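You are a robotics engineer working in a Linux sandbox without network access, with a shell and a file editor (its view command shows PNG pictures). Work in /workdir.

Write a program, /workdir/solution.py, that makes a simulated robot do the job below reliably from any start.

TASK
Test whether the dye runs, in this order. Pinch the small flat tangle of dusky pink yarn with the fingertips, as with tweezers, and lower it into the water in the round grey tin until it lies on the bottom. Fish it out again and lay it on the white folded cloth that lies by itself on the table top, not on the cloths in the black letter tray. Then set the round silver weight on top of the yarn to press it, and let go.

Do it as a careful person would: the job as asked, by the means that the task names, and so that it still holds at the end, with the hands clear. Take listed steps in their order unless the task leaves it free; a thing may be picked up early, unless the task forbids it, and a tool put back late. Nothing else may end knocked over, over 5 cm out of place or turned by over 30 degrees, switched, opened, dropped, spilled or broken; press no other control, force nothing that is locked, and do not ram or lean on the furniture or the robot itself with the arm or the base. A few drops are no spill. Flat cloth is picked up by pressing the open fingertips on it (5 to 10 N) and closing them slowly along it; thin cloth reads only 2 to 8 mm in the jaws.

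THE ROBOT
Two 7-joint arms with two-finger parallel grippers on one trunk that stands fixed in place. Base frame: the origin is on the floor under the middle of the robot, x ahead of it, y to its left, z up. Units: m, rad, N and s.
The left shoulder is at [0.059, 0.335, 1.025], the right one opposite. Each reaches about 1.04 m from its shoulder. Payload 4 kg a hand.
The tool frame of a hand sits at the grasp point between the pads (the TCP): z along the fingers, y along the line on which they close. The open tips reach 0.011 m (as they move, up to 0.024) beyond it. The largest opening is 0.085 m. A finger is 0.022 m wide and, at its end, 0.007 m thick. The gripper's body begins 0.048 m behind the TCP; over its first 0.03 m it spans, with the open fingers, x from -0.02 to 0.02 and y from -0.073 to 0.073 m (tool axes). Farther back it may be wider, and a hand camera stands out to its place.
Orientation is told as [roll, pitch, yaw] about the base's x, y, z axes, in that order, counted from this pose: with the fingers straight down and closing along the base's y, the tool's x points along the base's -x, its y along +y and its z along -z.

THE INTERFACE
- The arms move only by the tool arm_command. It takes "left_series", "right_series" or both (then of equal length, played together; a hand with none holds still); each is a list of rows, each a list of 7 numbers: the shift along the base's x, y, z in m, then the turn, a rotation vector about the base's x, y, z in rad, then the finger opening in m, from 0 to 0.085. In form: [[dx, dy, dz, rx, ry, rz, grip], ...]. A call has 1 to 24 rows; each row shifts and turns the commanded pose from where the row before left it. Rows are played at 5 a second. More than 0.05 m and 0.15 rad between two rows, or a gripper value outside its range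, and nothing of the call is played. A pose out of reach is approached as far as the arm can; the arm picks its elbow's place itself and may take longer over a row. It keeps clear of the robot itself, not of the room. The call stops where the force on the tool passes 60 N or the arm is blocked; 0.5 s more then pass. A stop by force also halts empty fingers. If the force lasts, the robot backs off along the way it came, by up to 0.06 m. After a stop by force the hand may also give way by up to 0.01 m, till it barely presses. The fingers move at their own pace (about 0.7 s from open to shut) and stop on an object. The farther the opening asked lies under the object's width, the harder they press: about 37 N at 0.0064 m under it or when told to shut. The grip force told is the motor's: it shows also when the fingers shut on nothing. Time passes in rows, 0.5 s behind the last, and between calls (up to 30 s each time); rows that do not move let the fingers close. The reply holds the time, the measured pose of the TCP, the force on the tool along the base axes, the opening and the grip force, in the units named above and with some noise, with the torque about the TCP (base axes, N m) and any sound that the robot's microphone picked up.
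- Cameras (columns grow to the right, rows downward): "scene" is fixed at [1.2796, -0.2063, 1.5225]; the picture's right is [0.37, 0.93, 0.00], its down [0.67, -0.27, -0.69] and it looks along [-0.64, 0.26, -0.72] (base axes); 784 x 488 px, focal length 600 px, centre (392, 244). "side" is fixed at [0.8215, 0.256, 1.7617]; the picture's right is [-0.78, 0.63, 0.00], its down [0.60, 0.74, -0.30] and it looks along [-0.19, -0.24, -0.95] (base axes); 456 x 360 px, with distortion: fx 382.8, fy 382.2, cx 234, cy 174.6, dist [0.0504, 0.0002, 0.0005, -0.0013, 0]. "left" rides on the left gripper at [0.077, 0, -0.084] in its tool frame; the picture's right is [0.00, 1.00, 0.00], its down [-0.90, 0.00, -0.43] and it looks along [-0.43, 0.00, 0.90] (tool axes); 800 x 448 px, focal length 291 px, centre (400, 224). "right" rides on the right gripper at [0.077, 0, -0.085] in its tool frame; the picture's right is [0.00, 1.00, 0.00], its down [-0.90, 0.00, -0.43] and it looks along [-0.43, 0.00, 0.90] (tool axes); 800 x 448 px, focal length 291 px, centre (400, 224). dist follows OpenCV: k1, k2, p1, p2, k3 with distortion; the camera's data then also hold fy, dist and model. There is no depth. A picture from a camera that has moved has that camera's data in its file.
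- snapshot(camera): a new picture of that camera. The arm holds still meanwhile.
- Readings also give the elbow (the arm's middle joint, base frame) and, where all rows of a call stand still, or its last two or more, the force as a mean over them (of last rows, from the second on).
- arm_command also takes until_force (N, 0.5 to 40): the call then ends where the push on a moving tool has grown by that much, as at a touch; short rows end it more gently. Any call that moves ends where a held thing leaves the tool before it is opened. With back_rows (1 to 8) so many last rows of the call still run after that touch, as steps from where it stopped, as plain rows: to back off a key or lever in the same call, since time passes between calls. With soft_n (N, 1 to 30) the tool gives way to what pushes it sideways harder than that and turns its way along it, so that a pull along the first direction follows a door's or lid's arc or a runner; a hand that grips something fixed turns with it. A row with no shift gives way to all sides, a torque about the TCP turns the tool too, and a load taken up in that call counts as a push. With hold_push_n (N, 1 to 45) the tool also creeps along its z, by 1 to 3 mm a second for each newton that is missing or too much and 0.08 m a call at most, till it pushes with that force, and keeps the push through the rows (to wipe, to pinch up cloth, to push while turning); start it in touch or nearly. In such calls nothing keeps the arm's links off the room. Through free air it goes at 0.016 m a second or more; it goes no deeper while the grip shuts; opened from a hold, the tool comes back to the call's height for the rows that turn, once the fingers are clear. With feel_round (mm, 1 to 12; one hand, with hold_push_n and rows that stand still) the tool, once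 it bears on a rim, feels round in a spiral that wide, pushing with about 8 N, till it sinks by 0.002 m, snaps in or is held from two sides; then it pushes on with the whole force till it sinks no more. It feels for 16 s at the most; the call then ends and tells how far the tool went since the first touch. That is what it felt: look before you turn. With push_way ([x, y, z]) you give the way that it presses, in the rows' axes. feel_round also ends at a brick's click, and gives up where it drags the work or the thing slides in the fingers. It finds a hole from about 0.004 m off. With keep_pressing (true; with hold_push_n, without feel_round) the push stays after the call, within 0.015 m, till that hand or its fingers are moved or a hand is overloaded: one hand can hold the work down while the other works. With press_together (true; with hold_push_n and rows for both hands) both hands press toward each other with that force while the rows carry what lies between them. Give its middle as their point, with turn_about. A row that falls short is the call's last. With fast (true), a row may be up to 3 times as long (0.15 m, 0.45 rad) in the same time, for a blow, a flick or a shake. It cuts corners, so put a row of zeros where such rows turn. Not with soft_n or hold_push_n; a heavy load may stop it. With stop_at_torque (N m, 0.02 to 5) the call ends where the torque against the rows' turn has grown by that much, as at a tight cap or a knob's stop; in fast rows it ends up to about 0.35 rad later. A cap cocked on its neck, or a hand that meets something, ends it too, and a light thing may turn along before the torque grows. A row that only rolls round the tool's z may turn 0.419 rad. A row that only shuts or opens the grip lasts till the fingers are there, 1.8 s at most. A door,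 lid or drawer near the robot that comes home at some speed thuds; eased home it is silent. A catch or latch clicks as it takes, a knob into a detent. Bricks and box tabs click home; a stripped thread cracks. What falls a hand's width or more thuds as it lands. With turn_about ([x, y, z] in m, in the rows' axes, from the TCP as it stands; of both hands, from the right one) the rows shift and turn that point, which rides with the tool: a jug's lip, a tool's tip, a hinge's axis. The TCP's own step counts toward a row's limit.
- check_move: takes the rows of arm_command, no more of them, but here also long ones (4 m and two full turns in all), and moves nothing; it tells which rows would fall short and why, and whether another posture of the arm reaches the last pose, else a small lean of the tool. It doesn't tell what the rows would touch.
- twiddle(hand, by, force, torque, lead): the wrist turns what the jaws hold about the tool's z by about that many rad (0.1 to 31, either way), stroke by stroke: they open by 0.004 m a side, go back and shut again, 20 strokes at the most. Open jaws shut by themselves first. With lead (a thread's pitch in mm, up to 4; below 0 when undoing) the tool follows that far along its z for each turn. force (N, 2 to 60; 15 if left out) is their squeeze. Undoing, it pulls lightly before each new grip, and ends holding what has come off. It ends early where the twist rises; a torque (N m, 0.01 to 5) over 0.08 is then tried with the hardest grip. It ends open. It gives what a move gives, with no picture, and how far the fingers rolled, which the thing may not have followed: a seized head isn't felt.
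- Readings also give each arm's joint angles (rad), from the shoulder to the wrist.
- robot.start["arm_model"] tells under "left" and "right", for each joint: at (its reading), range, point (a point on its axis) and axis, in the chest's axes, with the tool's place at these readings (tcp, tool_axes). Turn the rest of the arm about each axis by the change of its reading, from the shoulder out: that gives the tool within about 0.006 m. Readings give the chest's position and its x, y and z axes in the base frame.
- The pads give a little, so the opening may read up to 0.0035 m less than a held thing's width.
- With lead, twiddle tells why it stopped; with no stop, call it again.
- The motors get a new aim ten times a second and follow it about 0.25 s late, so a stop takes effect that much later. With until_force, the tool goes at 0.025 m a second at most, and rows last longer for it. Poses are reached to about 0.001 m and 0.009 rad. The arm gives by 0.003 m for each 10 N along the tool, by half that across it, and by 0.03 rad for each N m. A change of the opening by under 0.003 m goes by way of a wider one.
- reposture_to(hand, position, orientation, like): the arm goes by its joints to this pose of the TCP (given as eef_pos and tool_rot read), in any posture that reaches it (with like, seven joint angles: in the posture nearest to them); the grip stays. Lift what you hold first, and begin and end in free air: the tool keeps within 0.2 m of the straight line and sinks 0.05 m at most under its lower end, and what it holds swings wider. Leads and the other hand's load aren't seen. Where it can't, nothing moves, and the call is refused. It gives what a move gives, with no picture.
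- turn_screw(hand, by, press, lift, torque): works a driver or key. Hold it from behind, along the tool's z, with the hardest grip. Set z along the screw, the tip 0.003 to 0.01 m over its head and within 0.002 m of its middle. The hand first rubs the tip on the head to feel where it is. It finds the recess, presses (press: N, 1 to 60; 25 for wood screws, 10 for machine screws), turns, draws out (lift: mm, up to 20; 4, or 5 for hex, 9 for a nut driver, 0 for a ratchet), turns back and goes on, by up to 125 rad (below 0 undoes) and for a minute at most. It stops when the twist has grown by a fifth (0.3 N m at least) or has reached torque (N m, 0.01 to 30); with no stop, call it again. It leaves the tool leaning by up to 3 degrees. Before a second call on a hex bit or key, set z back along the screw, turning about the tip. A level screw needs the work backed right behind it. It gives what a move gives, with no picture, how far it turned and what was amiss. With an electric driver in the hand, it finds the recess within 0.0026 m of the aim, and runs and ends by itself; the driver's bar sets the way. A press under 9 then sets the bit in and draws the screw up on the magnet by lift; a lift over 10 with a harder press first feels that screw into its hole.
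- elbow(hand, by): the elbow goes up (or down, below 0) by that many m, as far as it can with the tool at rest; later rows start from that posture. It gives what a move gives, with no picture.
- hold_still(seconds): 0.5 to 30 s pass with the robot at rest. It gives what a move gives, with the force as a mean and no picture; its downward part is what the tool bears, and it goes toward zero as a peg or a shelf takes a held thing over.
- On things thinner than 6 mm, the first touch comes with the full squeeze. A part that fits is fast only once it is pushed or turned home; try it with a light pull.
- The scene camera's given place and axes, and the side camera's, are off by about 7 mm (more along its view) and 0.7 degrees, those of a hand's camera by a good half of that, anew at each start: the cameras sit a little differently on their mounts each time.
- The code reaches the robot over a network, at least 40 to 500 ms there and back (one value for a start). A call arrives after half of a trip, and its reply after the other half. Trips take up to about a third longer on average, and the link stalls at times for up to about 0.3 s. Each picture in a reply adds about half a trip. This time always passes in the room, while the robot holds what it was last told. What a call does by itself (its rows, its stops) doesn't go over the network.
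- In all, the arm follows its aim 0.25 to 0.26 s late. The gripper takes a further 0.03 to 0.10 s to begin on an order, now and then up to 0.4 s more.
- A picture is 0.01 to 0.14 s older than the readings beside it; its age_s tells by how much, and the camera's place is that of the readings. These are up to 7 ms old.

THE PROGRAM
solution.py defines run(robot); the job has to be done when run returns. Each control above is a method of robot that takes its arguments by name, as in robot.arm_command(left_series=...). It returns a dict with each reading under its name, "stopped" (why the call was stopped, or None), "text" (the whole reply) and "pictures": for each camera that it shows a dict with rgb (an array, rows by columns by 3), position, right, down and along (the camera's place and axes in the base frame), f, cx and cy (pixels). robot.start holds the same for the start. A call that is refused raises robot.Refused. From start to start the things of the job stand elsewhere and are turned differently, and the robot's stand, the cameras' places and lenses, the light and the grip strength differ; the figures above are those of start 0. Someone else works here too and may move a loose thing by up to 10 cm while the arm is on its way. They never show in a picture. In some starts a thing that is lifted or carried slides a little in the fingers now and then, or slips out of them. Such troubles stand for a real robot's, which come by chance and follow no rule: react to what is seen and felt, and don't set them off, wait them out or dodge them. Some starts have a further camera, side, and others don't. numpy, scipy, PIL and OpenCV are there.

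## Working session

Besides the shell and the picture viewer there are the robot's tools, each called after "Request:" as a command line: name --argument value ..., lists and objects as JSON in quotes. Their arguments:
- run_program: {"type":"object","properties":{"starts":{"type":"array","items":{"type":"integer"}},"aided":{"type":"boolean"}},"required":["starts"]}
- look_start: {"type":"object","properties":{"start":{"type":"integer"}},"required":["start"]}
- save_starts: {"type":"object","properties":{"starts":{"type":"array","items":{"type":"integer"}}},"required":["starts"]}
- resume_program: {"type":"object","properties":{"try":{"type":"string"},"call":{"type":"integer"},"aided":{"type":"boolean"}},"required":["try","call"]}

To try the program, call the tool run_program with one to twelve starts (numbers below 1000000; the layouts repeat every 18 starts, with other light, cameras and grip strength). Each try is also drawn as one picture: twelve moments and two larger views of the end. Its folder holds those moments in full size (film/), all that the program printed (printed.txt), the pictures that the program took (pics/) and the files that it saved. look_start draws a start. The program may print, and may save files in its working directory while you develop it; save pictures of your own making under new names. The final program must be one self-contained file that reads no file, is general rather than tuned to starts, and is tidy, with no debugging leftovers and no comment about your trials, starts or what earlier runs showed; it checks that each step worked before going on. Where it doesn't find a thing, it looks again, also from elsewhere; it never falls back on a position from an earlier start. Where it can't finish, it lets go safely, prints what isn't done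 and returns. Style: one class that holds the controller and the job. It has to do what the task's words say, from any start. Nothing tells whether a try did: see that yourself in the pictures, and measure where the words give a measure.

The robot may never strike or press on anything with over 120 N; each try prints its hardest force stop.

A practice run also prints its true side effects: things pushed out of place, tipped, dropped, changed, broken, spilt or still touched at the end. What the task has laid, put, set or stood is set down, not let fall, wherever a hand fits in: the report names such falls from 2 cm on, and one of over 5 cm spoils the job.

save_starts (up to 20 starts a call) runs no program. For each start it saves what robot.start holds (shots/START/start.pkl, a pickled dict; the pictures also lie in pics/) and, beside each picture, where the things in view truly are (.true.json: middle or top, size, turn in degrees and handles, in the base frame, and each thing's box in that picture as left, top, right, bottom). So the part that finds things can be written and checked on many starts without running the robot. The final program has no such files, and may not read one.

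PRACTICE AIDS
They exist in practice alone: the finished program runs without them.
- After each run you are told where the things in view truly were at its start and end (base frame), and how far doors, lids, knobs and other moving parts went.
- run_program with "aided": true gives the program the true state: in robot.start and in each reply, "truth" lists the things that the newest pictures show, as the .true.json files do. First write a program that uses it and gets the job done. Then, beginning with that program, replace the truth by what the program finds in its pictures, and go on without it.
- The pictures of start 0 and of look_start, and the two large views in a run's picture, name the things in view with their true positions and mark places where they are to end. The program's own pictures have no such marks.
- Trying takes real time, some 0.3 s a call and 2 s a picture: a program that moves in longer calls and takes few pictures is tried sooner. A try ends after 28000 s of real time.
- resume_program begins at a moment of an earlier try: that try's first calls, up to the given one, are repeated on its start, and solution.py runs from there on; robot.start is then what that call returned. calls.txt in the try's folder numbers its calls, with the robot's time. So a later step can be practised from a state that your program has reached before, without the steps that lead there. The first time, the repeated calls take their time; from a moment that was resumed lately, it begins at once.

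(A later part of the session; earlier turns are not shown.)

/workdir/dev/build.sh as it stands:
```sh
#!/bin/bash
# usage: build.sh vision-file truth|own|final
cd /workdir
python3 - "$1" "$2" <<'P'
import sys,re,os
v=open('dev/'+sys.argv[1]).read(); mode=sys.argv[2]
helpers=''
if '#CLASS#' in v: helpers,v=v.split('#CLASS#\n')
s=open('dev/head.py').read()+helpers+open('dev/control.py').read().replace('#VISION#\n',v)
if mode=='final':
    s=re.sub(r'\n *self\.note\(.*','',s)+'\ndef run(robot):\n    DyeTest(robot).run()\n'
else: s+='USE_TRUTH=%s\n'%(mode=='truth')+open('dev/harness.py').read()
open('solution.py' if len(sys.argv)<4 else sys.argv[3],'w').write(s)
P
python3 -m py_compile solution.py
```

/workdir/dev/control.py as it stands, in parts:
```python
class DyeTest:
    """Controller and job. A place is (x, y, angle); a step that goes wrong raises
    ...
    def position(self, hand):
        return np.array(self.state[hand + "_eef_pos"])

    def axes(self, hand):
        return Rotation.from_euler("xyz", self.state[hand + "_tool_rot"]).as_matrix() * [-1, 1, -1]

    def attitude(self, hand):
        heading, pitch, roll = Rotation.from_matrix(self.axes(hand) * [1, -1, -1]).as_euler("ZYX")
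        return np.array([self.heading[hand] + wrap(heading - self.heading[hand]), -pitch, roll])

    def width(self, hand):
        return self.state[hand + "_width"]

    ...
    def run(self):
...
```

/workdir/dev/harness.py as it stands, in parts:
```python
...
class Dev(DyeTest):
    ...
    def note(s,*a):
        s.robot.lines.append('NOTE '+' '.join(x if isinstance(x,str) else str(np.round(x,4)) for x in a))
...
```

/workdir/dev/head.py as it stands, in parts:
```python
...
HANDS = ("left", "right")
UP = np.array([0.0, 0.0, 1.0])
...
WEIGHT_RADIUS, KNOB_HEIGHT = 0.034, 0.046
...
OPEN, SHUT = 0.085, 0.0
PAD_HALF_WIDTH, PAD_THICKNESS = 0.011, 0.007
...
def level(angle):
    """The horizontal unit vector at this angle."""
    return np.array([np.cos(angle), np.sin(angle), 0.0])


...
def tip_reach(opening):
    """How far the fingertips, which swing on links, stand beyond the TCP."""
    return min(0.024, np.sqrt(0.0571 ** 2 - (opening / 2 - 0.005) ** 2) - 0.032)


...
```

Request:
run_program --starts '[18,19,20,21,24,25,26,27,28,29,30,31]' --aided true

```text
start 18: the program ran to its end; ended at 119 s after 60 calls; force stops 0; side effects: none; picture: runs/006_start18/film.png
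truly, at the start (base frame, m): yarn tangle middle [0.749, -0.071, 0.746], turned 3.0 degrees; striped tin middle [0.741, -0.245, 0.767], turned -63.0 degrees; folded cotton middle [0.744, 0.109, 0.745], turned 4.0 degrees; pattern weight middle [0.778, 0.335, 0.766], turned 144.0 degrees
truly, at the end (base frame, m): yarn tangle middle [0.746, 0.109, 0.757], turned -57.0 degrees; striped tin middle [0.742, -0.245, 0.767], turned -63.0 degrees; folded cotton middle [0.744, 0.109, 0.745], turned 4.0 degrees; pattern weight middle [0.747, 0.109, 0.789], turned 126.0 degrees
truly, parts that move: copy key slides from 0 (shut) to 2 (open) mm: -0 at the start, -0 to -0 on the way, -0 at the end; copier power key slides from 0 (shut) to 2 (open) mm: -0 at the start, -0 to -0 on the way, -0 at the end
Done.

start 19: the program ran to its end; ended at 142 s after 74 calls; force stops 0; side effects: none; picture: runs/006_start19/film.png
truly, at the start (base frame, m): yarn tangle middle [0.823, -0.11, 0.746], turned -140.0 degrees; striped tin middle [0.723, -0.299, 0.767], turned -169.0 degrees; folded cotton middle [0.77, 0.08, 0.745], turned -90.0 degrees; pattern weight middle [0.986, 0.192, 0.766], turned -83.0 degrees
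truly, at the end (base frame, m): yarn tangle middle [0.772, 0.083, 0.757], turned -60.0 degrees; striped tin middle [0.723, -0.299, 0.767], turned -169.0 degrees; folded cotton middle [0.769, 0.078, 0.745], turned -90.0 degrees; pattern weight middle [0.773, 0.087, 0.789], turned -102.0 degrees
truly, parts that move: copy key slides from 0 (shut) to 2 (open) mm: -0 at the start, -0 to -0 on the way, -0 at the end; copier power key slides from 0 (shut) to 2 (open) mm: -0 at the start, -0 to -0 on the way, -0 at the end; copier lid turns from 0 (shut) to 80 (open) degrees: -0 at the start, -0 to -0 on the way, -0 at the end
Setback: the weight slipped out of the fingers
Done.

start 20: the program ran to its end; ended at 182 s after 84 calls; force stops 0; side effects: none; picture: runs/006_start20/film.png
truly, at the start (base frame, m): yarn tangle middle [0.723, -0.062, 0.746], turned -109.0 degrees; striped tin middle [0.729, -0.236, 0.767], turned 20.0 degrees; folded cotton middle [0.7, 0.116, 0.745], turned -147.0 degrees; pattern weight middle [0.636, 0.418, 0.766], turned -17.0 degrees
truly, at the end (base frame, m): yarn tangle middle [0.701, 0.118, 0.757], turned -55.0 degrees; striped tin middle [0.729, -0.236, 0.767], turned 20.0 degrees; folded cotton middle [0.7, 0.116, 0.745], turned -147.0 degrees; pattern weight middle [0.701, 0.117, 0.789], turned -45.0 degrees; pin pot middle [0.72, -0.4, 0.752], turned -90.0 degrees
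truly, parts that move: copy key slides from 0 (shut) to 2 (open) mm: -0 at the start, -0 to -0 on the way, -0 at the end; copier power key slides from 0 (shut) to 2 (open) mm: -0 at the start, -0 to -0 on the way, -0 at the end
Setback: the fingers closed to 0.0 mm, not on the yarn
Setback: the weight slipped out of the fingers
Done.

start 21: the program ran to its end; ended at 143 s after 72 calls; force stops 0; side effects: none; picture: runs/006_start21/film.png
truly, at the start (base frame, m): yarn tangle middle [0.744, -0.05, 0.746], turned 170.0 degrees; striped tin middle [0.722, -0.253, 0.767], turned -104.0 degrees; folded cotton middle [0.678, 0.163, 0.745], turned 83.0 degrees; pattern weight middle [0.685, 0.375, 0.766], turned -116.0 degrees; pin pot middle [0.72, -0.4, 0.752], turned -90.0 degrees
truly, at the end (base frame, m): yarn tangle middle [0.679, 0.163, 0.757], turned 129.0 degrees; striped tin middle [0.722, -0.253, 0.767], turned -104.0 degrees; folded cotton middle [0.678, 0.163, 0.745], turned 83.0 degrees; pattern weight middle [0.679, 0.165, 0.79], turned -135.0 degrees; pin pot middle [0.72, -0.4, 0.752], turned -90.0 degrees
truly, parts that move: copy key slides from 0 (shut) to 2 (open) mm: -0 at the start, -0 to -0 on the way, -0 at the end; copier power key slides from 0 (shut) to 2 (open) mm: -0 at the start, -0 to -0 on the way, -0 at the end
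Setback: the fingers closed to 0.0 mm, not on the yarn
Done.

start 24: the program ran to its end; ended at 121 s after 60 calls; force stops 0; side effects: none; picture: runs/006_start24/film.png
truly, at the start (base frame, m): yarn tangle middle [0.801, -0.186, 0.746], turned 44.0 degrees; striped tin middle [0.724, -0.332, 0.767], turned -179.0 degrees; folded cotton middle [0.741, 0.145, 0.745], turned -91.0 degrees; pattern weight middle [0.743, 0.323, 0.766], turned -12.0 degrees
truly, at the end (base frame, m): yarn tangle middle [0.741, 0.146, 0.757], turned 124.0 degrees; striped tin middle [0.724, -0.332, 0.767], turned -179.0 degrees; folded cotton middle [0.741, 0.145, 0.745], turned -91.0 degrees; pattern weight middle [0.741, 0.146, 0.79], turned -27.0 degrees
truly, parts that move: copy key slides from 0 (shut) to 2 (open) mm: -0 at the start, -0 to -0 on the way, -0 at the end; copier power key slides from 0 (shut) to 2 (open) mm: -0 at the start, -0 to -0 on the way, -0 at the end
Done.

start 25: the program ran to its end; ended at 118 s after 61 calls; force stops 0; side effects: none; picture: runs/006_start25/film.png
truly, at the start (base frame, m): yarn tangle middle [0.683, -0.145, 0.746], turned 160.0 degrees; striped tin middle [0.683, -0.382, 0.767], turned -176.0 degrees; folded cotton middle [0.689, 0.046, 0.745], turned 17.0 degrees; pattern weight middle [0.676, 0.245, 0.766], turned 103.0 degrees
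truly, at the end (base frame, m): yarn tangle middle [0.691, 0.047, 0.757], turned 121.0 degrees; striped tin middle [0.683, -0.382, 0.767], turned -176.0 degrees; folded cotton middle [0.689, 0.046, 0.745], turned 17.0 degrees; pattern weight middle [0.69, 0.047, 0.789], turned 89.0 degrees
Done.

start 26: the program ran to its end; ended at 137 s after 73 calls; force stops 0; side effects: none; picture: runs/006_start26/film.png
truly, at the start (base frame, m): yarn tangle middle [0.795, -0.086, 0.746], turned 78.0 degrees; striped tin middle [0.714, -0.238, 0.767], turned -89.0 degrees; folded cotton middle [0.732, 0.186, 0.745], turned 175.0 degrees; pattern weight middle [0.867, 0.52, 0.766], turned 152.0 degrees
truly, at the end (base frame, m): yarn tangle middle [0.733, 0.186, 0.757], turned 127.0 degrees; striped tin middle [0.714, -0.238, 0.767], turned -89.0 degrees; folded cotton middle [0.732, 0.186, 0.745], turned 175.0 degrees; pattern weight middle [0.734, 0.187, 0.789], turned 127.0 degrees
truly, parts that move: copy key slides from 0 (shut) to 2 (open) mm: -0 at the start, -0 to -0 on the way, -0 at the end
Setback: the fingers closed to 0.2 mm, not on the yarn
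Done.

start 27: the program ran to its end; ended at 142 s after 72 calls; force stops 0; side effects: none; picture: runs/006_start27/film.png
truly, at the start (base frame, m): yarn tangle middle [0.714, -0.058, 0.746], turned 110.0 degrees; striped tin middle [0.714, -0.287, 0.767], turned -120.0 degrees; folded cotton middle [0.72, 0.13, 0.745], turned -90.0 degrees; pattern weight middle [0.63, 0.344, 0.766], turned -95.0 degrees
truly, at the end (base frame, m): yarn tangle middle [0.72, 0.131, 0.757], turned 124.0 degrees; striped tin middle [0.714, -0.287, 0.767], turned -120.0 degrees; folded cotton middle [0.72, 0.13, 0.745], turned -90.0 degrees; pattern weight middle [0.72, 0.131, 0.79], turned -113.0 degrees
truly, parts that move: copy key slides from 0 (shut) to 2 (open) mm: -0 at the start, -0 to -0 on the way, -0 at the end; copier power key slides from 0 (shut) to 2 (open) mm: -0 at the start, -0 to -0 on the way, -0 at the end
Setback: the fingers closed to 0.0 mm, not on the yarn
Done.

start 28: the program ran to its end; ended at 109 s after 60 calls; force stops 0; side effects: none; picture: runs/006_start28/film.png
truly, at the start (base frame, m): yarn tangle middle [0.707, -0.065, 0.746], turned 61.0 degrees; striped tin middle [0.698, -0.302, 0.767], turned 32.0 degrees; folded cotton middle [0.72, 0.13, 0.745], turned -90.0 degrees; pattern weight middle [0.69, 0.296, 0.766], turned 30.0 degrees; pin pot middle [0.72, -0.45, 0.752], turned -90.0 degrees
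truly, at the end (base frame, m): yarn tangle middle [0.721, 0.131, 0.757], turned 125.0 degrees; striped tin middle [0.698, -0.302, 0.767], turned 32.0 degrees; folded cotton middle [0.72, 0.13, 0.745], turned -90.0 degrees; pattern weight middle [0.721, 0.13, 0.79], turned 16.0 degrees
truly, parts that move: copy key slides from 0 (shut) to 2 (open) mm: -0 at the start, -0 to -0 on the way, -0 at the end; copier power key slides from 0 (shut) to 2 (open) mm: -0 at the start, -0 to -0 on the way, -0 at the end
Done.

start 29: the program ran to its end; ended at 131 s after 73 calls; force stops 0; side effects: none; picture: runs/006_start29/film.png
truly, at the start (base frame, m): yarn tangle middle [0.74, -0.01, 0.746], turned -90.0 degrees; striped tin middle [0.714, -0.162, 0.767], turned 100.0 degrees; folded cotton middle [0.704, 0.168, 0.745], turned 159.0 degrees; pattern weight middle [0.785, 0.451, 0.766], turned 163.0 degrees
truly, at the end (base frame, m): yarn tangle middle [0.705, 0.167, 0.757], turned -52.0 degrees; striped tin middle [0.714, -0.162, 0.767], turned 100.0 degrees; folded cotton middle [0.704, 0.168, 0.745], turned 159.0 degrees; pattern weight middle [0.705, 0.167, 0.79], turned 140.0 degrees; pin pot middle [0.72, -0.4, 0.752], turned -90.0 degrees
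truly, parts that move: copy key slides from 0 (shut) to 2 (open) mm: -0 at the start, -0 to -0 on the way, -0 at the end; copier power key slides from 0 (shut) to 2 (open) mm: -0 at the start, -0 to -0 on the way, -0 at the end
Setback: the fingers closed to 0.0 mm, not on the yarn
Done.

start 30: the program ran to its end; ended at 147 s after 74 calls; force stops 0; side effects: none; picture: runs/006_start30/film.png
truly, at the start (base frame, m): yarn tangle middle [0.733, -0.076, 0.746], turned -133.0 degrees; striped tin middle [0.682, -0.304, 0.767], turned 134.0 degrees; folded cotton middle [0.672, 0.105, 0.745], turned -92.0 degrees; pattern weight middle [0.802, 0.359, 0.766], turned -54.0 degrees; pin pot middle [0.72, -0.45, 0.752], turned -90.0 degrees
truly, at the end (base frame, m): yarn tangle middle [0.674, 0.105, 0.757], turned -54.0 degrees; striped tin middle [0.682, -0.304, 0.767], turned 134.0 degrees; folded cotton middle [0.672, 0.105, 0.745], turned -92.0 degrees; pattern weight middle [0.674, 0.106, 0.79], turned -81.0 degrees
truly, parts that move: copy key slides from 0 (shut) to 2 (open) mm: -0 at the start, -0 to -0 on the way, -0 at the end; copier power key slides from 0 (shut) to 2 (open) mm: -0 at the start, -0 to -0 on the way, -0 at the end
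Setback: the weight slipped out of the fingers
Done.

start 31: the program ran to its end; ended at 133 s after 60 calls; force stops 0; side effects: none; picture: runs/006_start31/film.png
truly, at the start (base frame, m): yarn tangle middle [0.65, -0.014, 0.746], turned -75.0 degrees; striped tin middle [0.663, -0.269, 0.767], turned 171.0 degrees; folded cotton middle [0.693, 0.222, 0.745], turned -92.0 degrees; pattern weight middle [0.583, 0.496, 0.766], turned -125.0 degrees
truly, at the end (base frame, m): yarn tangle middle [0.694, 0.222, 0.757], turned -49.0 degrees; striped tin middle [0.663, -0.269, 0.767], turned 171.0 degrees; folded cotton middle [0.694, 0.222, 0.745], turned -91.0 degrees; pattern weight middle [0.694, 0.223, 0.79], turned -152.0 degrees; pin pot middle [0.67, -0.4, 0.752], turned -90.0 degrees; calico piece middle [0.878, -0.276, 0.854], its own corners [[0.811, -0.15, 0.816], [0.81, -0.387, 0.806], [0.969, -0.394, 0.856], [0.976, -0.16, 0.86]], 78% lying open
Done.
```

```bash
cd /workdir/runs; sed -i 's/the force on the tool changed.*/touch/' 006*/trace.txt; for s in 21 26 29; do echo "== $s"; grep -v "^NOTE det" 006_start$s/trace.txt | grep -B7 -A0 "PRINT Setback" | cut -c1-170; grep -A6 "PRINT Setback" 006_start$s/trace.txt | grep pic | head -1; done; for s in 19 20 30; do echo "== $s"; grep -v "^NOTE det" 006_start$s/trace.txt | grep -B4 -A4 "PRINT Setback: the weight" | cut -c1-230; done; grep -h "bottom" -B1 006*/trace.txt | grep -v "^--" | paste - - | cut -c1-150 | awk '{print $5,$6,$7,$8,$9,$10,$(NF-2),$(NF-1)}'
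```

```text
== 21
NOTE pic 1 right yarn [0.744, -0.05, 0.746] y170.0 t0 weight [0.685, 0.375, 0.766] y-116.0 t0
r t20.1 n17  [0.7432, -0.0542, 0.8376] F[0.5, 0.0, 0.5] w0.0855 g0 q[0.5 1.3 1. ]  
NOTE pic 2 right yarn [0.744, -0.05, 0.746] y170.0 t0 weight [0.685, 0.375, 0.766] y-116.0 t0
r t22.6 n5  [0.7425, -0.0554, 0.837] F[-1.2, 0.5, -1.0] w0.0546 g0 q[0.6 1.3 1. ]  
r t27.5 n24 3.0 [0.7428, -0.0558, 0.7623] F[-0.3, -0.3, 1.2] w0.0546 g0 q[0.6 1.2 1. ] stopped in row 21 (right hand): touch
r t28.4 n1  [0.7424, -0.0555, 0.7669] F[0.3, 0.2, -0.7] w0.0546 g0 q[0.6 1.2 1. ]  
r t29.9 n1  [0.742, -0.0552, 0.7668] F[-0.2, -0.3, -0.4] w0.0000 g15 q[0.6 1.2 1. ]  
PRINT Setback: the fingers closed to 0.0 mm, not on the yarn
NOTE pic 3 left yarn [0.729, -0.107, 0.746] y163.0 t0 weight [0.685, 0.375, 0.766] y-116.0 t0
== 26
NOTE pic 1 right yarn [0.795, -0.086, 0.746] y78.0 t0 weight [0.867, 0.52, 0.766] y152.0 t0
r t18.9 n15  [0.7877, -0.0843, 0.8399] F[-0.6, -1.3, 0.9] w0.0851 g0 q[ 0.7  1.1 -0.8]  
NOTE pic 2 right yarn [0.795, -0.086, 0.746] y78.0 t0 weight [0.867, 0.52, 0.766] y152.0 t0
r t20.8 n5  [0.7875, -0.0849, 0.8388] F[0.3, -0.1, 0.1] w0.0545 g0 q[ 0.7  1.1 -0.9]  
r t25.6 n24 3.0 [0.7877, -0.0849, 0.7626] F[-1.0, 0.7, 1.3] w0.0545 g0 q[ 0.8  0.9 -0.9] stopped in row 21 (right hand): touch
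r t26.4 n1  [0.7884, -0.0847, 0.7671] F[0.4, 0.6, -0.5] w0.0545 g0 q[ 0.8  1.  -0.9]  
r t27.9 n1  [0.7883, -0.085, 0.7666] F[-0.2, 0.1, 0.2] w0.0002 g16 q[ 0.8  1.  -0.9]  
PRINT Setback: the fingers closed to 0.2 mm, not on the yarn
NOTE pic 3 left yarn [0.735, -0.083, 0.746] y77.0 t0 weight [0.867, 0.52, 0.766] y152.0 t0
== 29
NOTE pic 1 right yarn [0.74, -0.01, 0.746] y-90.0 t0 weight [0.785, 0.451, 0.766] y163.0 t0
r t18.6 n15  [0.738, -0.0101, 0.839] F[0.5, -0.5, 0.7] w0.0852 g0 q[ 0.7  1.1 -0.7]  
NOTE pic 2 right yarn [0.74, -0.01, 0.746] y-90.0 t0 weight [0.785, 0.451, 0.766] y163.0 t0
r t20.7 n5  [0.7365, -0.011, 0.8381] F[0.0, 0.5, 0.2] w0.0540 g0 q[ 0.7  1.1 -0.7]  
r t25.4 n24 3.0 [0.7364, -0.0113, 0.7621] F[0.7, 0.9, 1.1] w0.0542 g0 q[ 0.8  1.  -0.7] stopped in row 21 (right hand): touch
r t26.2 n1  [0.7363, -0.0114, 0.7657] F[0.0, -0.4, -0.2] w0.0542 g0 q[ 0.8  1.  -0.7]  
r t27.4 n1  [0.7364, -0.0112, 0.7659] F[-0.5, -0.1, 0.4] w0.0000 g17 q[ 0.8  1.  -0.7]  
PRINT Setback: the fingers closed to 0.0 mm, not on the yarn
NOTE pic 3 left yarn [0.672, -0.003, 0.746] y-90.0 t0 weight [0.785, 0.451, 0.766] y163.0 t0
== 19
l t96.1 n1  [0.9755, 0.1947, 0.8017] F[-0.2, -0.4, 0.0] w0.0359 g0 q[ 0.6  0.5 -0.1]  
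l t97.4 n1  [0.9756, 0.1946, 0.8013] F[0.1, -0.1, 0.5] w0.0160 g44 q[ 0.6  0.5 -0.1]  
l t101.6 n8  [0.9763, 0.1955, 0.8441] F[-0.2, 0.1, -3.2] w0.0160 g44 q[ 0.6  0.5 -0.1]  
l t104.7 n11  [0.8037, 0.1968, 0.8448] F[-0.7, 0.4, 0.2] w0.0000 g34 q[ 1.5 -0.  -0.3] stopped in row 11 (left hand): the held thing left the tool; the commanded pose is now the measured one 
PRINT Setback: the weight slipped out of the fingers
l t109.0 n14  [0.5414, 0.2619, 1.1294] F[0.0, -0.5, 0.3] w0.0853 g0 q[ 1.7  0.9 -0.3]  
NOTE pic 10 left yarn [0.773, 0.084, 0.758] y-60.0 t0 weight [0.857, 0.198, 0.774] y-88.0 t15
NOTE pic 11 right yarn [0.773, 0.084, 0.758] y-60.0 t0 weight [0.857, 0.198, 0.774] y-88.0 t15
l t113.2 n15  [0.8508, 0.2011, 0.8483] F[0.6, -0.6, 0.2] w0.0853 g0 q[ 0.6  1.  -0. ]  
== 20
NOTE dome 0.0295 0.2618
l t132.8 n1  [0.6336, 0.4168, 0.8011] F[0.2, 0.3, 1.0] w0.0363 g0 q[ 1.7  0.4 -0. ]  
l t134.4 n1  [0.6336, 0.4169, 0.8015] F[0.0, 0.2, 1.0] w0.0159 g24 q[ 1.7  0.4 -0. ]  
l t138.4 n8  [0.6349, 0.4155, 0.8417] F[0.5, 0.1, -0.5] w0.0000 g18 q[ 1.6  0.5 -0. ] stopped in row 8 (left hand): the held thing left the tool; the commanded pose is now the measured one 
PRINT Setback: the weight slipped out of the fingers
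l t141.9 n13  [0.5408, 0.2585, 1.1313] F[-0.4, -0.6, -0.6] w0.0853 g0 q[ 1.7  0.9 -0.3]  
NOTE pic 13 left yarn [0.701, 0.118, 0.757] y-55.0 t0 weight [0.637, 0.416, 0.766] y-18.0 t0
NOTE pic 14 right yarn [0.701, 0.118, 0.757] y-55.0 t0 weight [0.637, 0.416, 0.766] y-18.0 t0
l t146.9 n13  [0.6343, 0.4139, 0.8498] F[-0.9, 0.8, -0.4] w0.0853 g0 q[ 1.6  0.6 -0. ]  
== 30
l t101.0 n1  [0.7965, 0.3587, 0.8016] F[-0.1, 1.1, 0.5] w0.0159 g41 q[ 1.   0.8 -0. ]  
l t104.6 n8  [0.7951, 0.3585, 0.8439] F[-0.4, -0.2, -3.5] w0.0159 g41 q[ 0.9  0.9 -0. ]  
l t107.0 n8  [0.7113, 0.3594, 0.8441] F[0.0, 0.1, -3.0] w0.0159 g41 q[ 1.3  0.7 -0.1]  
l t109.7 n11  [0.6736, 0.2055, 0.8459] F[-0.2, -0.9, -0.4] w0.0000 g32 q[1.5 0.6 0. ] stopped in row 11 (left hand): the held thing left the tool; the commanded pose is now the measured one 
PRINT Setback: the weight slipped out of the fingers
l t113.1 n13  [0.5392, 0.2609, 1.1314] F[0.0, 0.2, 0.2] w0.0848 g0 q[ 1.7  0.9 -0.3]  
NOTE pic 10 left yarn [0.674, 0.105, 0.757] y-54.0 t0 weight [0.698, 0.283, 0.766] y-65.0 t0
NOTE pic 11 right yarn [0.674, 0.105, 0.757] y-54.0 t0 weight [0.698, 0.283, 0.766] y-65.0 t0
l t117.4 n13  [0.6925, 0.2848, 0.8495] F[0.7, -0.9, 0.4] w0.0848 g0 q[ 1.4  0.7 -0.1]  
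yarn [0.742, -0.246, 0.751] y-74.0 t1 0.0004 0.0
yarn [0.735, -0.298, 0.751] y-90.0 t1 0.002 0.0
yarn [0.728, -0.236, 0.751] y-82.0 t1 0.0014 0.0
yarn [0.723, -0.255, 0.751] y97.0 t0 0.0011 0.0
yarn [0.726, -0.33, 0.751] y90.0 t1 0.002 0.0
yarn [0.681, -0.383, 0.751] y86.0 t1 0.0012 0.0
yarn [0.715, -0.238, 0.751] y99.0 t1 0.0006 0.0
yarn [0.715, -0.286, 0.751] y95.0 t0 0.0013 0.0
yarn [0.698, -0.302, 0.751] y92.0 t0 0.0012 0.0
yarn [0.714, -0.162, 0.751] y-76.0 t0 0.0006 0.0
yarn [0.682, -0.304, 0.751] y-87.0 t0 0.0037 0.0
yarn [0.664, -0.269, 0.751] y-83.0 t1 0.0019 0.0
```

```bash
cd /workdir; cat > dev/vision1.py <<'E'

def project(camera, points):
    """The pixels at which a camera shows points of the base frame; far outside if behind it."""
    rays = points - camera["position"]
    depth = np.maximum(rays @ camera["along"], 1e-3)
    x, y = rays @ camera["right"] / depth, rays @ camera["down"] / depth
    if camera.get("dist") is not None:
        k1, k2, p1, p2, k3 = (list(camera["dist"]) + [0.0] * 5)[:5]
        r2 = np.minimum(x * x + y * y, 2.0)
        radial = 1 + r2 * (k1 + r2 * (k2 + r2 * k3))
        x, y = (x * radial + 2 * p1 * x * y + p2 * (r2 + 2 * x * x),
                y * radial + 2 * p2 * x * y + p1 * (r2 + 2 * y * y))
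    pixels = np.stack([camera["f"] * x + camera["cx"], camera.get("fy", camera["f"]) * y + camera["cy"]], -1)
    return np.clip(pixels - 0.5, -9000, 9000).astype(np.float32)


def sample(image, pixels):
    return cv2.remap(image, pixels[..., 0], pixels[..., 1], cv2.INTER_LINEAR)


def grid(centre, half, cell):
    """The x and y of a grid's cells: rows run along x, columns along y."""
    steps = [cell * np.arange(-int(h / cell), int(h / cell) + 1) for h in half]
    return np.stack(np.meshgrid(centre[0] + steps[0], centre[1] + steps[1], indexing="ij"), -1)


def top_view(picture, cells, height):
    """The picture as seen from straight above on a level plane, and which cells of it count."""
    pixels = project(picture, np.dstack([cells, np.full(cells.shape[:2], height)]))
    seen = sample(picture["free"], pixels) > 0.99
    image = picture["image"]
    if seen.any():
        pixels_per_cell = np.median(np.linalg.norm(np.gradient(pixels, axis=1), axis=-1)[seen])
        image = cv2.GaussianBlur(image, (0, 0), max(0.4 * pixels_per_cell, 0.3))
    seen = cv2.erode(seen.astype(np.float32), np.ones((5, 5)))
    return sample(image, pixels), seen


def box_corners(xs, ys, zs):
    return np.array(list(itertools.product(xs, ys, zs)))

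#CLASS#
    # ---------------------------------------------------------------- seeing

    def calibrate(self, hand, pictures):
        """Find how the hand's camera sits on its mount from where it sees the open fingertips."""
        brightest = np.max([cv2.GaussianBlur(p["image"].mean(2), (0, 0), 1) for p in pictures], axis=0)
        camera, shifts = pictures[-1], grid((0, 0), (40, 40), 1)
        rows, targets = [], []
        for side in (-1, 1):
            inner, outer, tip = side * OPEN / 2, side * (OPEN / 2 + PAD_THICKNESS), tip_reach(OPEN)
            corners = np.array([(-1, inner, tip - 0.02), (-1, inner, tip), (1, inner, tip), (1, outer, tip),
                                (1, outer, tip - 0.007)]) * [PAD_HALF_WIDTH, 1, 1]
            corners = camera["tcp"] + corners @ camera["axes"].T
            outline = project(camera, corners)
            contrast = 0.0
            for a, b in zip(outline, outline[1:]):
                outward = side * np.array([b[1] - a[1], a[0] - b[0]]) / np.linalg.norm(b - a)
                for point in np.linspace(a, b, 12)[2:-2]:
                    out, into = (sample(brightest, np.float32(point + shifts + k * outward)) for k in (1.5, -1.5))
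                    contrast = contrast + (out - into) / (out + into + 0.1) / 32
            if contrast.max() < 0.1:
                return
            # The camera lies on the ray that leaves the fingertip's corner the way it is seen.
            shift = shifts[np.unravel_index(contrast.argmax(), contrast.shape)] / camera["f"]
            x, y, depth = (corners[2] - camera["position"]) @ camera["frame"]
            rows += [(-1, 0, x / depth + shift[0]), (0, -1, y / depth + shift[1])]
            targets += [shift[0] * depth, shift[1] * depth]
            self.note("contrast", contrast.max())
        self.mount[hand] = self.mount[hand] + np.linalg.lstsq(np.array(rows), targets, rcond=None)[0]

    def prepare(self, camera, picture):
        """Add to a picture its colours relative to the white table and a mask of what the hand hides."""
        picture = dict(picture, camera=camera)
        picture["frame"] = np.column_stack([picture["right"], picture["down"], picture["along"]])
        rgb = picture["rgb"].astype(np.float32)
        light = rgb.min(2)
        white = np.median(rgb[light >= np.percentile(light, 80)], axis=0)
        picture["image"] = rgb / np.maximum(white, 1)
        hidden = np.zeros(light.shape, np.uint8)
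        if camera in HANDS:
            picture.update(position=picture["position"] + picture["frame"] @ self.mount[camera],
                           tcp=self.position(camera), axes=self.axes(camera))
            for body in self.bodies_in_view(camera):
                cv2.fillConvexPoly(hidden, cv2.convexHull(project(picture, body).astype(np.int32)), 1)
        picture["free"] = 1 - cv2.dilate(hidden, np.ones((9, 9))).astype(np.float32)
        return picture

    def bodies_in_view(self, hand):
        """Corner points of the fingers, their links, the palm and what is held, in the base frame."""
        half, tip = self.width(hand) / 2, tip_reach(self.width(hand))
        bodies = [box_corners((-0.02, 0.02), (-0.05, 0.05), (-0.048, -0.07))]
        for side in (-1, 1):
            pad = box_corners((-0.012, 0.012), (half, half + 0.013), (tip, tip - 0.045))
            link = np.r_[box_corners((-0.02, 0.02), (half, half + 0.03), (tip - 0.035,)),
                         box_corners((-0.02, 0.02), (0.005, 0.075), (-0.055,))]
            bodies += [pad * [1, side, 1], link * [1, side, 1]]
        bodies = [self.position(hand) + body @ self.axes(hand).T for body in bodies]
        if self.held and self.held[0] == hand:
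            if self.held[1] == "yarn":
                body = box_corners((-0.062, 0.062), (-0.017, 0.017), (-0.008, 0.012))
            else:
                rim = np.array([WEIGHT_RADIUS * level(a) for a in np.linspace(0, 2 * np.pi, 24)])
                body = np.r_[rim - KNOB_HEIGHT * UP, 0.9 * rim - 0.028 * UP, 0.3 * rim]
            turn = Rotation.from_euler("z", self.attitude(hand)[0]).as_matrix()
            bodies.append(self.position(hand) + 0.015 * self.axes(hand)[:, 2] + body @ turn.T)
        return bodies

    def detect(self, name, pictures, centre, half):
        return None

E
cat > dev/off.py <<'E'
"""Offline access to logged tries."""
import pickle,glob,sys,os,subprocess,importlib.util,numpy as np,cv2
from scipy.spatial.transform import Rotation
def load_module(v='vision1.py'):
    subprocess.run(['/workdir/dev/build.sh',v,'own','dev/_mod.py'],check=True)
    spec=importlib.util.spec_from_file_location('m','/workdir/dev/_mod.py'); m=importlib.util.module_from_spec(spec); spec.loader.exec_module(m); return m
class Fake:
    def __init__(s,start): s.start=dict(start)
class Try:
    def __init__(s,m,path):
        s.m=m; s.name=path.split('/')[-2]; s.d=pickle.load(open(path,'rb')); s.job=m.DyeTest(Fake(s.d['start'])); s.job.note=lambda *a:s.notes.append(a); s.notes=[]
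        for h in m.HANDS:
            s.job.state=dict(s.d['start']); s.job.held=None
            first=s.job.prepare(h,s.d['start']['pictures'][h])
            q=[p for p in s.d['pics'] if p['camera']==h][0]
            s.job.calibrate(h,[s.pic(q['id']),first])
    def pic(s,i):
        q=dict(s.d['pics'][i]); h=q['camera']; q['rgb']=cv2.imdecode(q.pop('png'),1); j=s.job
        if h in s.m.HANDS:
            q['position']=q['position']-np.column_stack([q['right'],q['down'],q['along']])@q['mount']
            j.state=dict(j.state); j.state[h+'_eef_pos']=q['tcp']; j.state[h+'_tool_rot']=Rotation.from_matrix(q['axes']*[-1,1,-1]).as_euler('xyz'); j.state[h+'_width']=q['opening']; j.held=q['held']
        return j.prepare(h,q)
def tries(m,*pats):
    for p in pats or ['00[56]*']:
        for f in sorted(glob.glob('/workdir/runs/'+p+'/log.pkl')): yield Try(m,f)
def u8(im,g=220): return np.clip(im*g,0,255).astype(np.uint8)
def sheet(ims,cols,path='/workdir/view/m.png'):
    H=max(i.shape[0] for i in ims); W=max(i.shape[1] for i in ims)
    ims=[np.pad(i if i.ndim==3 else np.dstack([i]*3),((0,H-i.shape[0]+2),(0,W-i.shape[1]+2),(0,0))) for i in ims]
    while len(ims)%cols: ims.append(np.zeros_like(ims[0]))
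    cv2.imwrite(path,np.vstack([np.hstack(ims[i:i+cols]) for i in range(0,len(ims),cols)])[...,::-1])
E
cat > dev/t1.py <<'E'
from off import *
m=load_module(); ims=[]; ms=[]
for k,t in enumerate(tries(m)):
    print(t.name,{h:np.round(1000*v,1).tolist() for h,v in t.job.mount.items()},[round(float(n[1]),2) for n in t.notes]); ms+=list(t.job.mount.values())
    if k==2:
        for i in (2,3,4,7,9,10):
            p=t.pic(i); im=u8(p['image']); c,_=cv2.findContours((p['free']<.5).astype(np.uint8),cv2.RETR_LIST,cv2.CHAIN_APPROX_NONE); cv2.drawContours(im,c,-1,(0,255,0),2); ims.append(cv2.resize(im,None,fx=.6,fy=.6,interpolation=cv2.INTER_AREA))
print(np.mean(ms,0),np.std(ms,0)); sheet(ims,3)
E
cd dev; python3 t1.py
```

```text
Traceback (most recent call last):
  File "/workdir/dev/t1.py", line 2, in <module>
    m=load_module(); ims=[]; ms=[]
  File "/workdir/dev/off.py", line 6, in load_module
    spec=importlib.util.spec_from_file_location('m','/workdir/dev/_mod.py'); m=importlib.util.module_from_spec(spec); spec.loader.exec_module(m); return m
                                                                                                                      ~~~~~~~~~~~~~~~~~~~~~~~^^^
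FileNotFoundError: [Errno 2] No such file or directory: '/workdir/dev/_mod.py'
```

View /workdir/view/m.png

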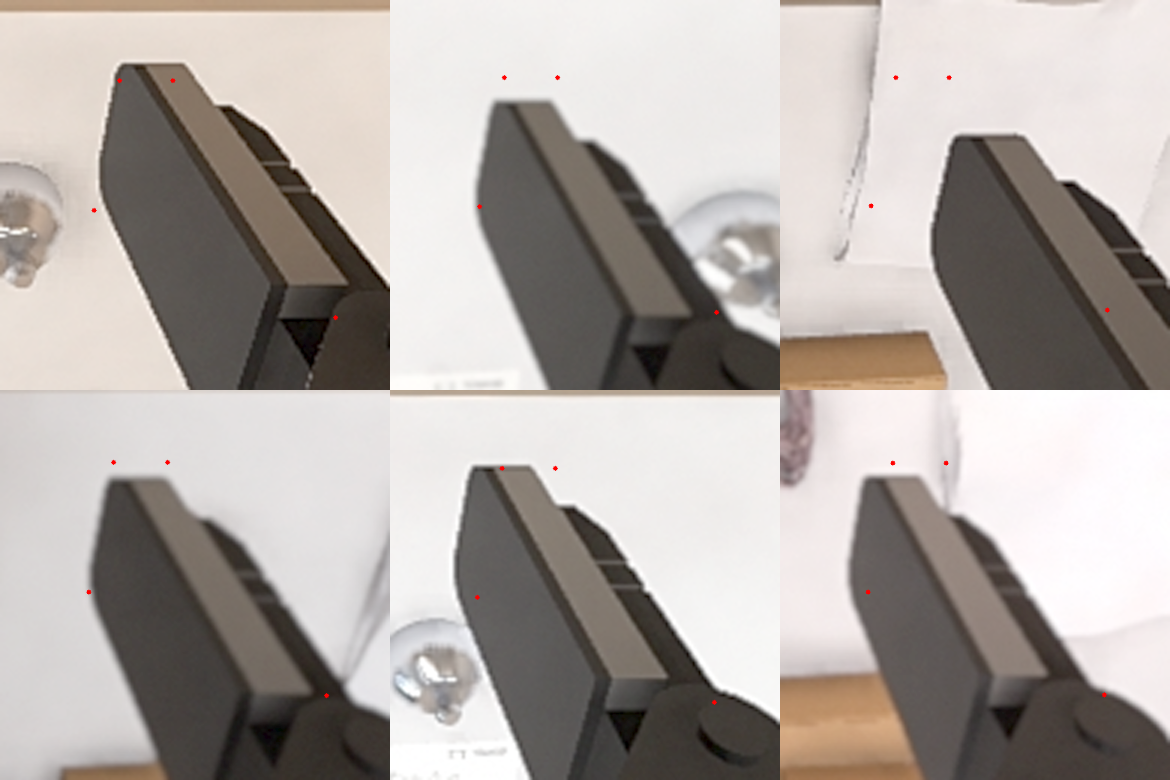

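```bash
cd /workdir; sed -i 's|python3 - "$1" "$2" <<|python3 - "$@" <<|' dev/build.sh; cd dev; python3 t1.py
```

```text
005_start1 {'left': [2.7, 4.3, -8.4], 'right': [0.8, 3.9, 0.0]} [0.26, 0.21, 0.25, 0.24]
005_start4 {'left': [-3.4, 0.9, 4.2], 'right': [0.4, 0.7, 2.1]} [0.29, 0.29, 0.31, 0.37]
006_start18 {'left': [1.6, -1.1, 10.1], 'right': [0.4, -1.0, -2.2]} [0.33, 0.33, 0.36, 0.33]
006_start19 {'left': [-1.8, -0.1, -1.6], 'right': [-2.4, -1.9, -2.2]} [0.35, 0.31, 0.34, 0.35]
006_start20 {'left': [0.9, 1.5, 5.6], 'right': [1.5, -3.1, 6.0]} [0.36, 0.36, 0.34, 0.4]
006_start21 {'left': [-0.2, -1.6, -8.5], 'right': [1.2, -2.8, 1.1]} [0.3, 0.25, 0.34, 0.31]
006_start24 {'left': [3.2, -4.5, -1.1], 'right': [-2.4, -1.8, 1.1]} [0.35, 0.31, 0.33, 0.35]
006_start25 {'left': [0.6, -1.8, -6.1], 'right': [1.5, -2.7, 4.1]} [0.31, 0.3, 0.29, 0.36]
006_start26 {'left': [7.0, 1.5, 2.1], 'right': [1.4, -2.2, -9.7]} [0.28, 0.27, 0.32, 0.3]
006_start27 {'left': [1.0, -0.7, -0.5], 'right': [-1.3, -0.3, 6.5]} [0.36, 0.35, 0.28, 0.28]
006_start28 {'left': [-1.6, -0.3, -3.3], 'right': [3.4, -0.9, 6.1]} [0.31, 0.25, 0.31, 0.21]
006_start29 {'left': [-1.5, 1.2, 4.1], 'right': [4.0, 0.8, -8.5]} [0.36, 0.29, 0.28, 0.24]
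006_start30 {'left': [-0.4, -5.0, 4.1], 'right': [-4.1, -4.8, 1.6]} [0.32, 0.36, 0.23, 0.35]
006_start31 {'left': [4.9, 2.2, -5.3], 'right': [4.6, 0.1, 3.2]} [0.3, 0.32, 0.24, 0.32]
[ 0.00078672 -0.00069531  0.00016385] [0.00257136 0.00229877 0.0051413 ]
```

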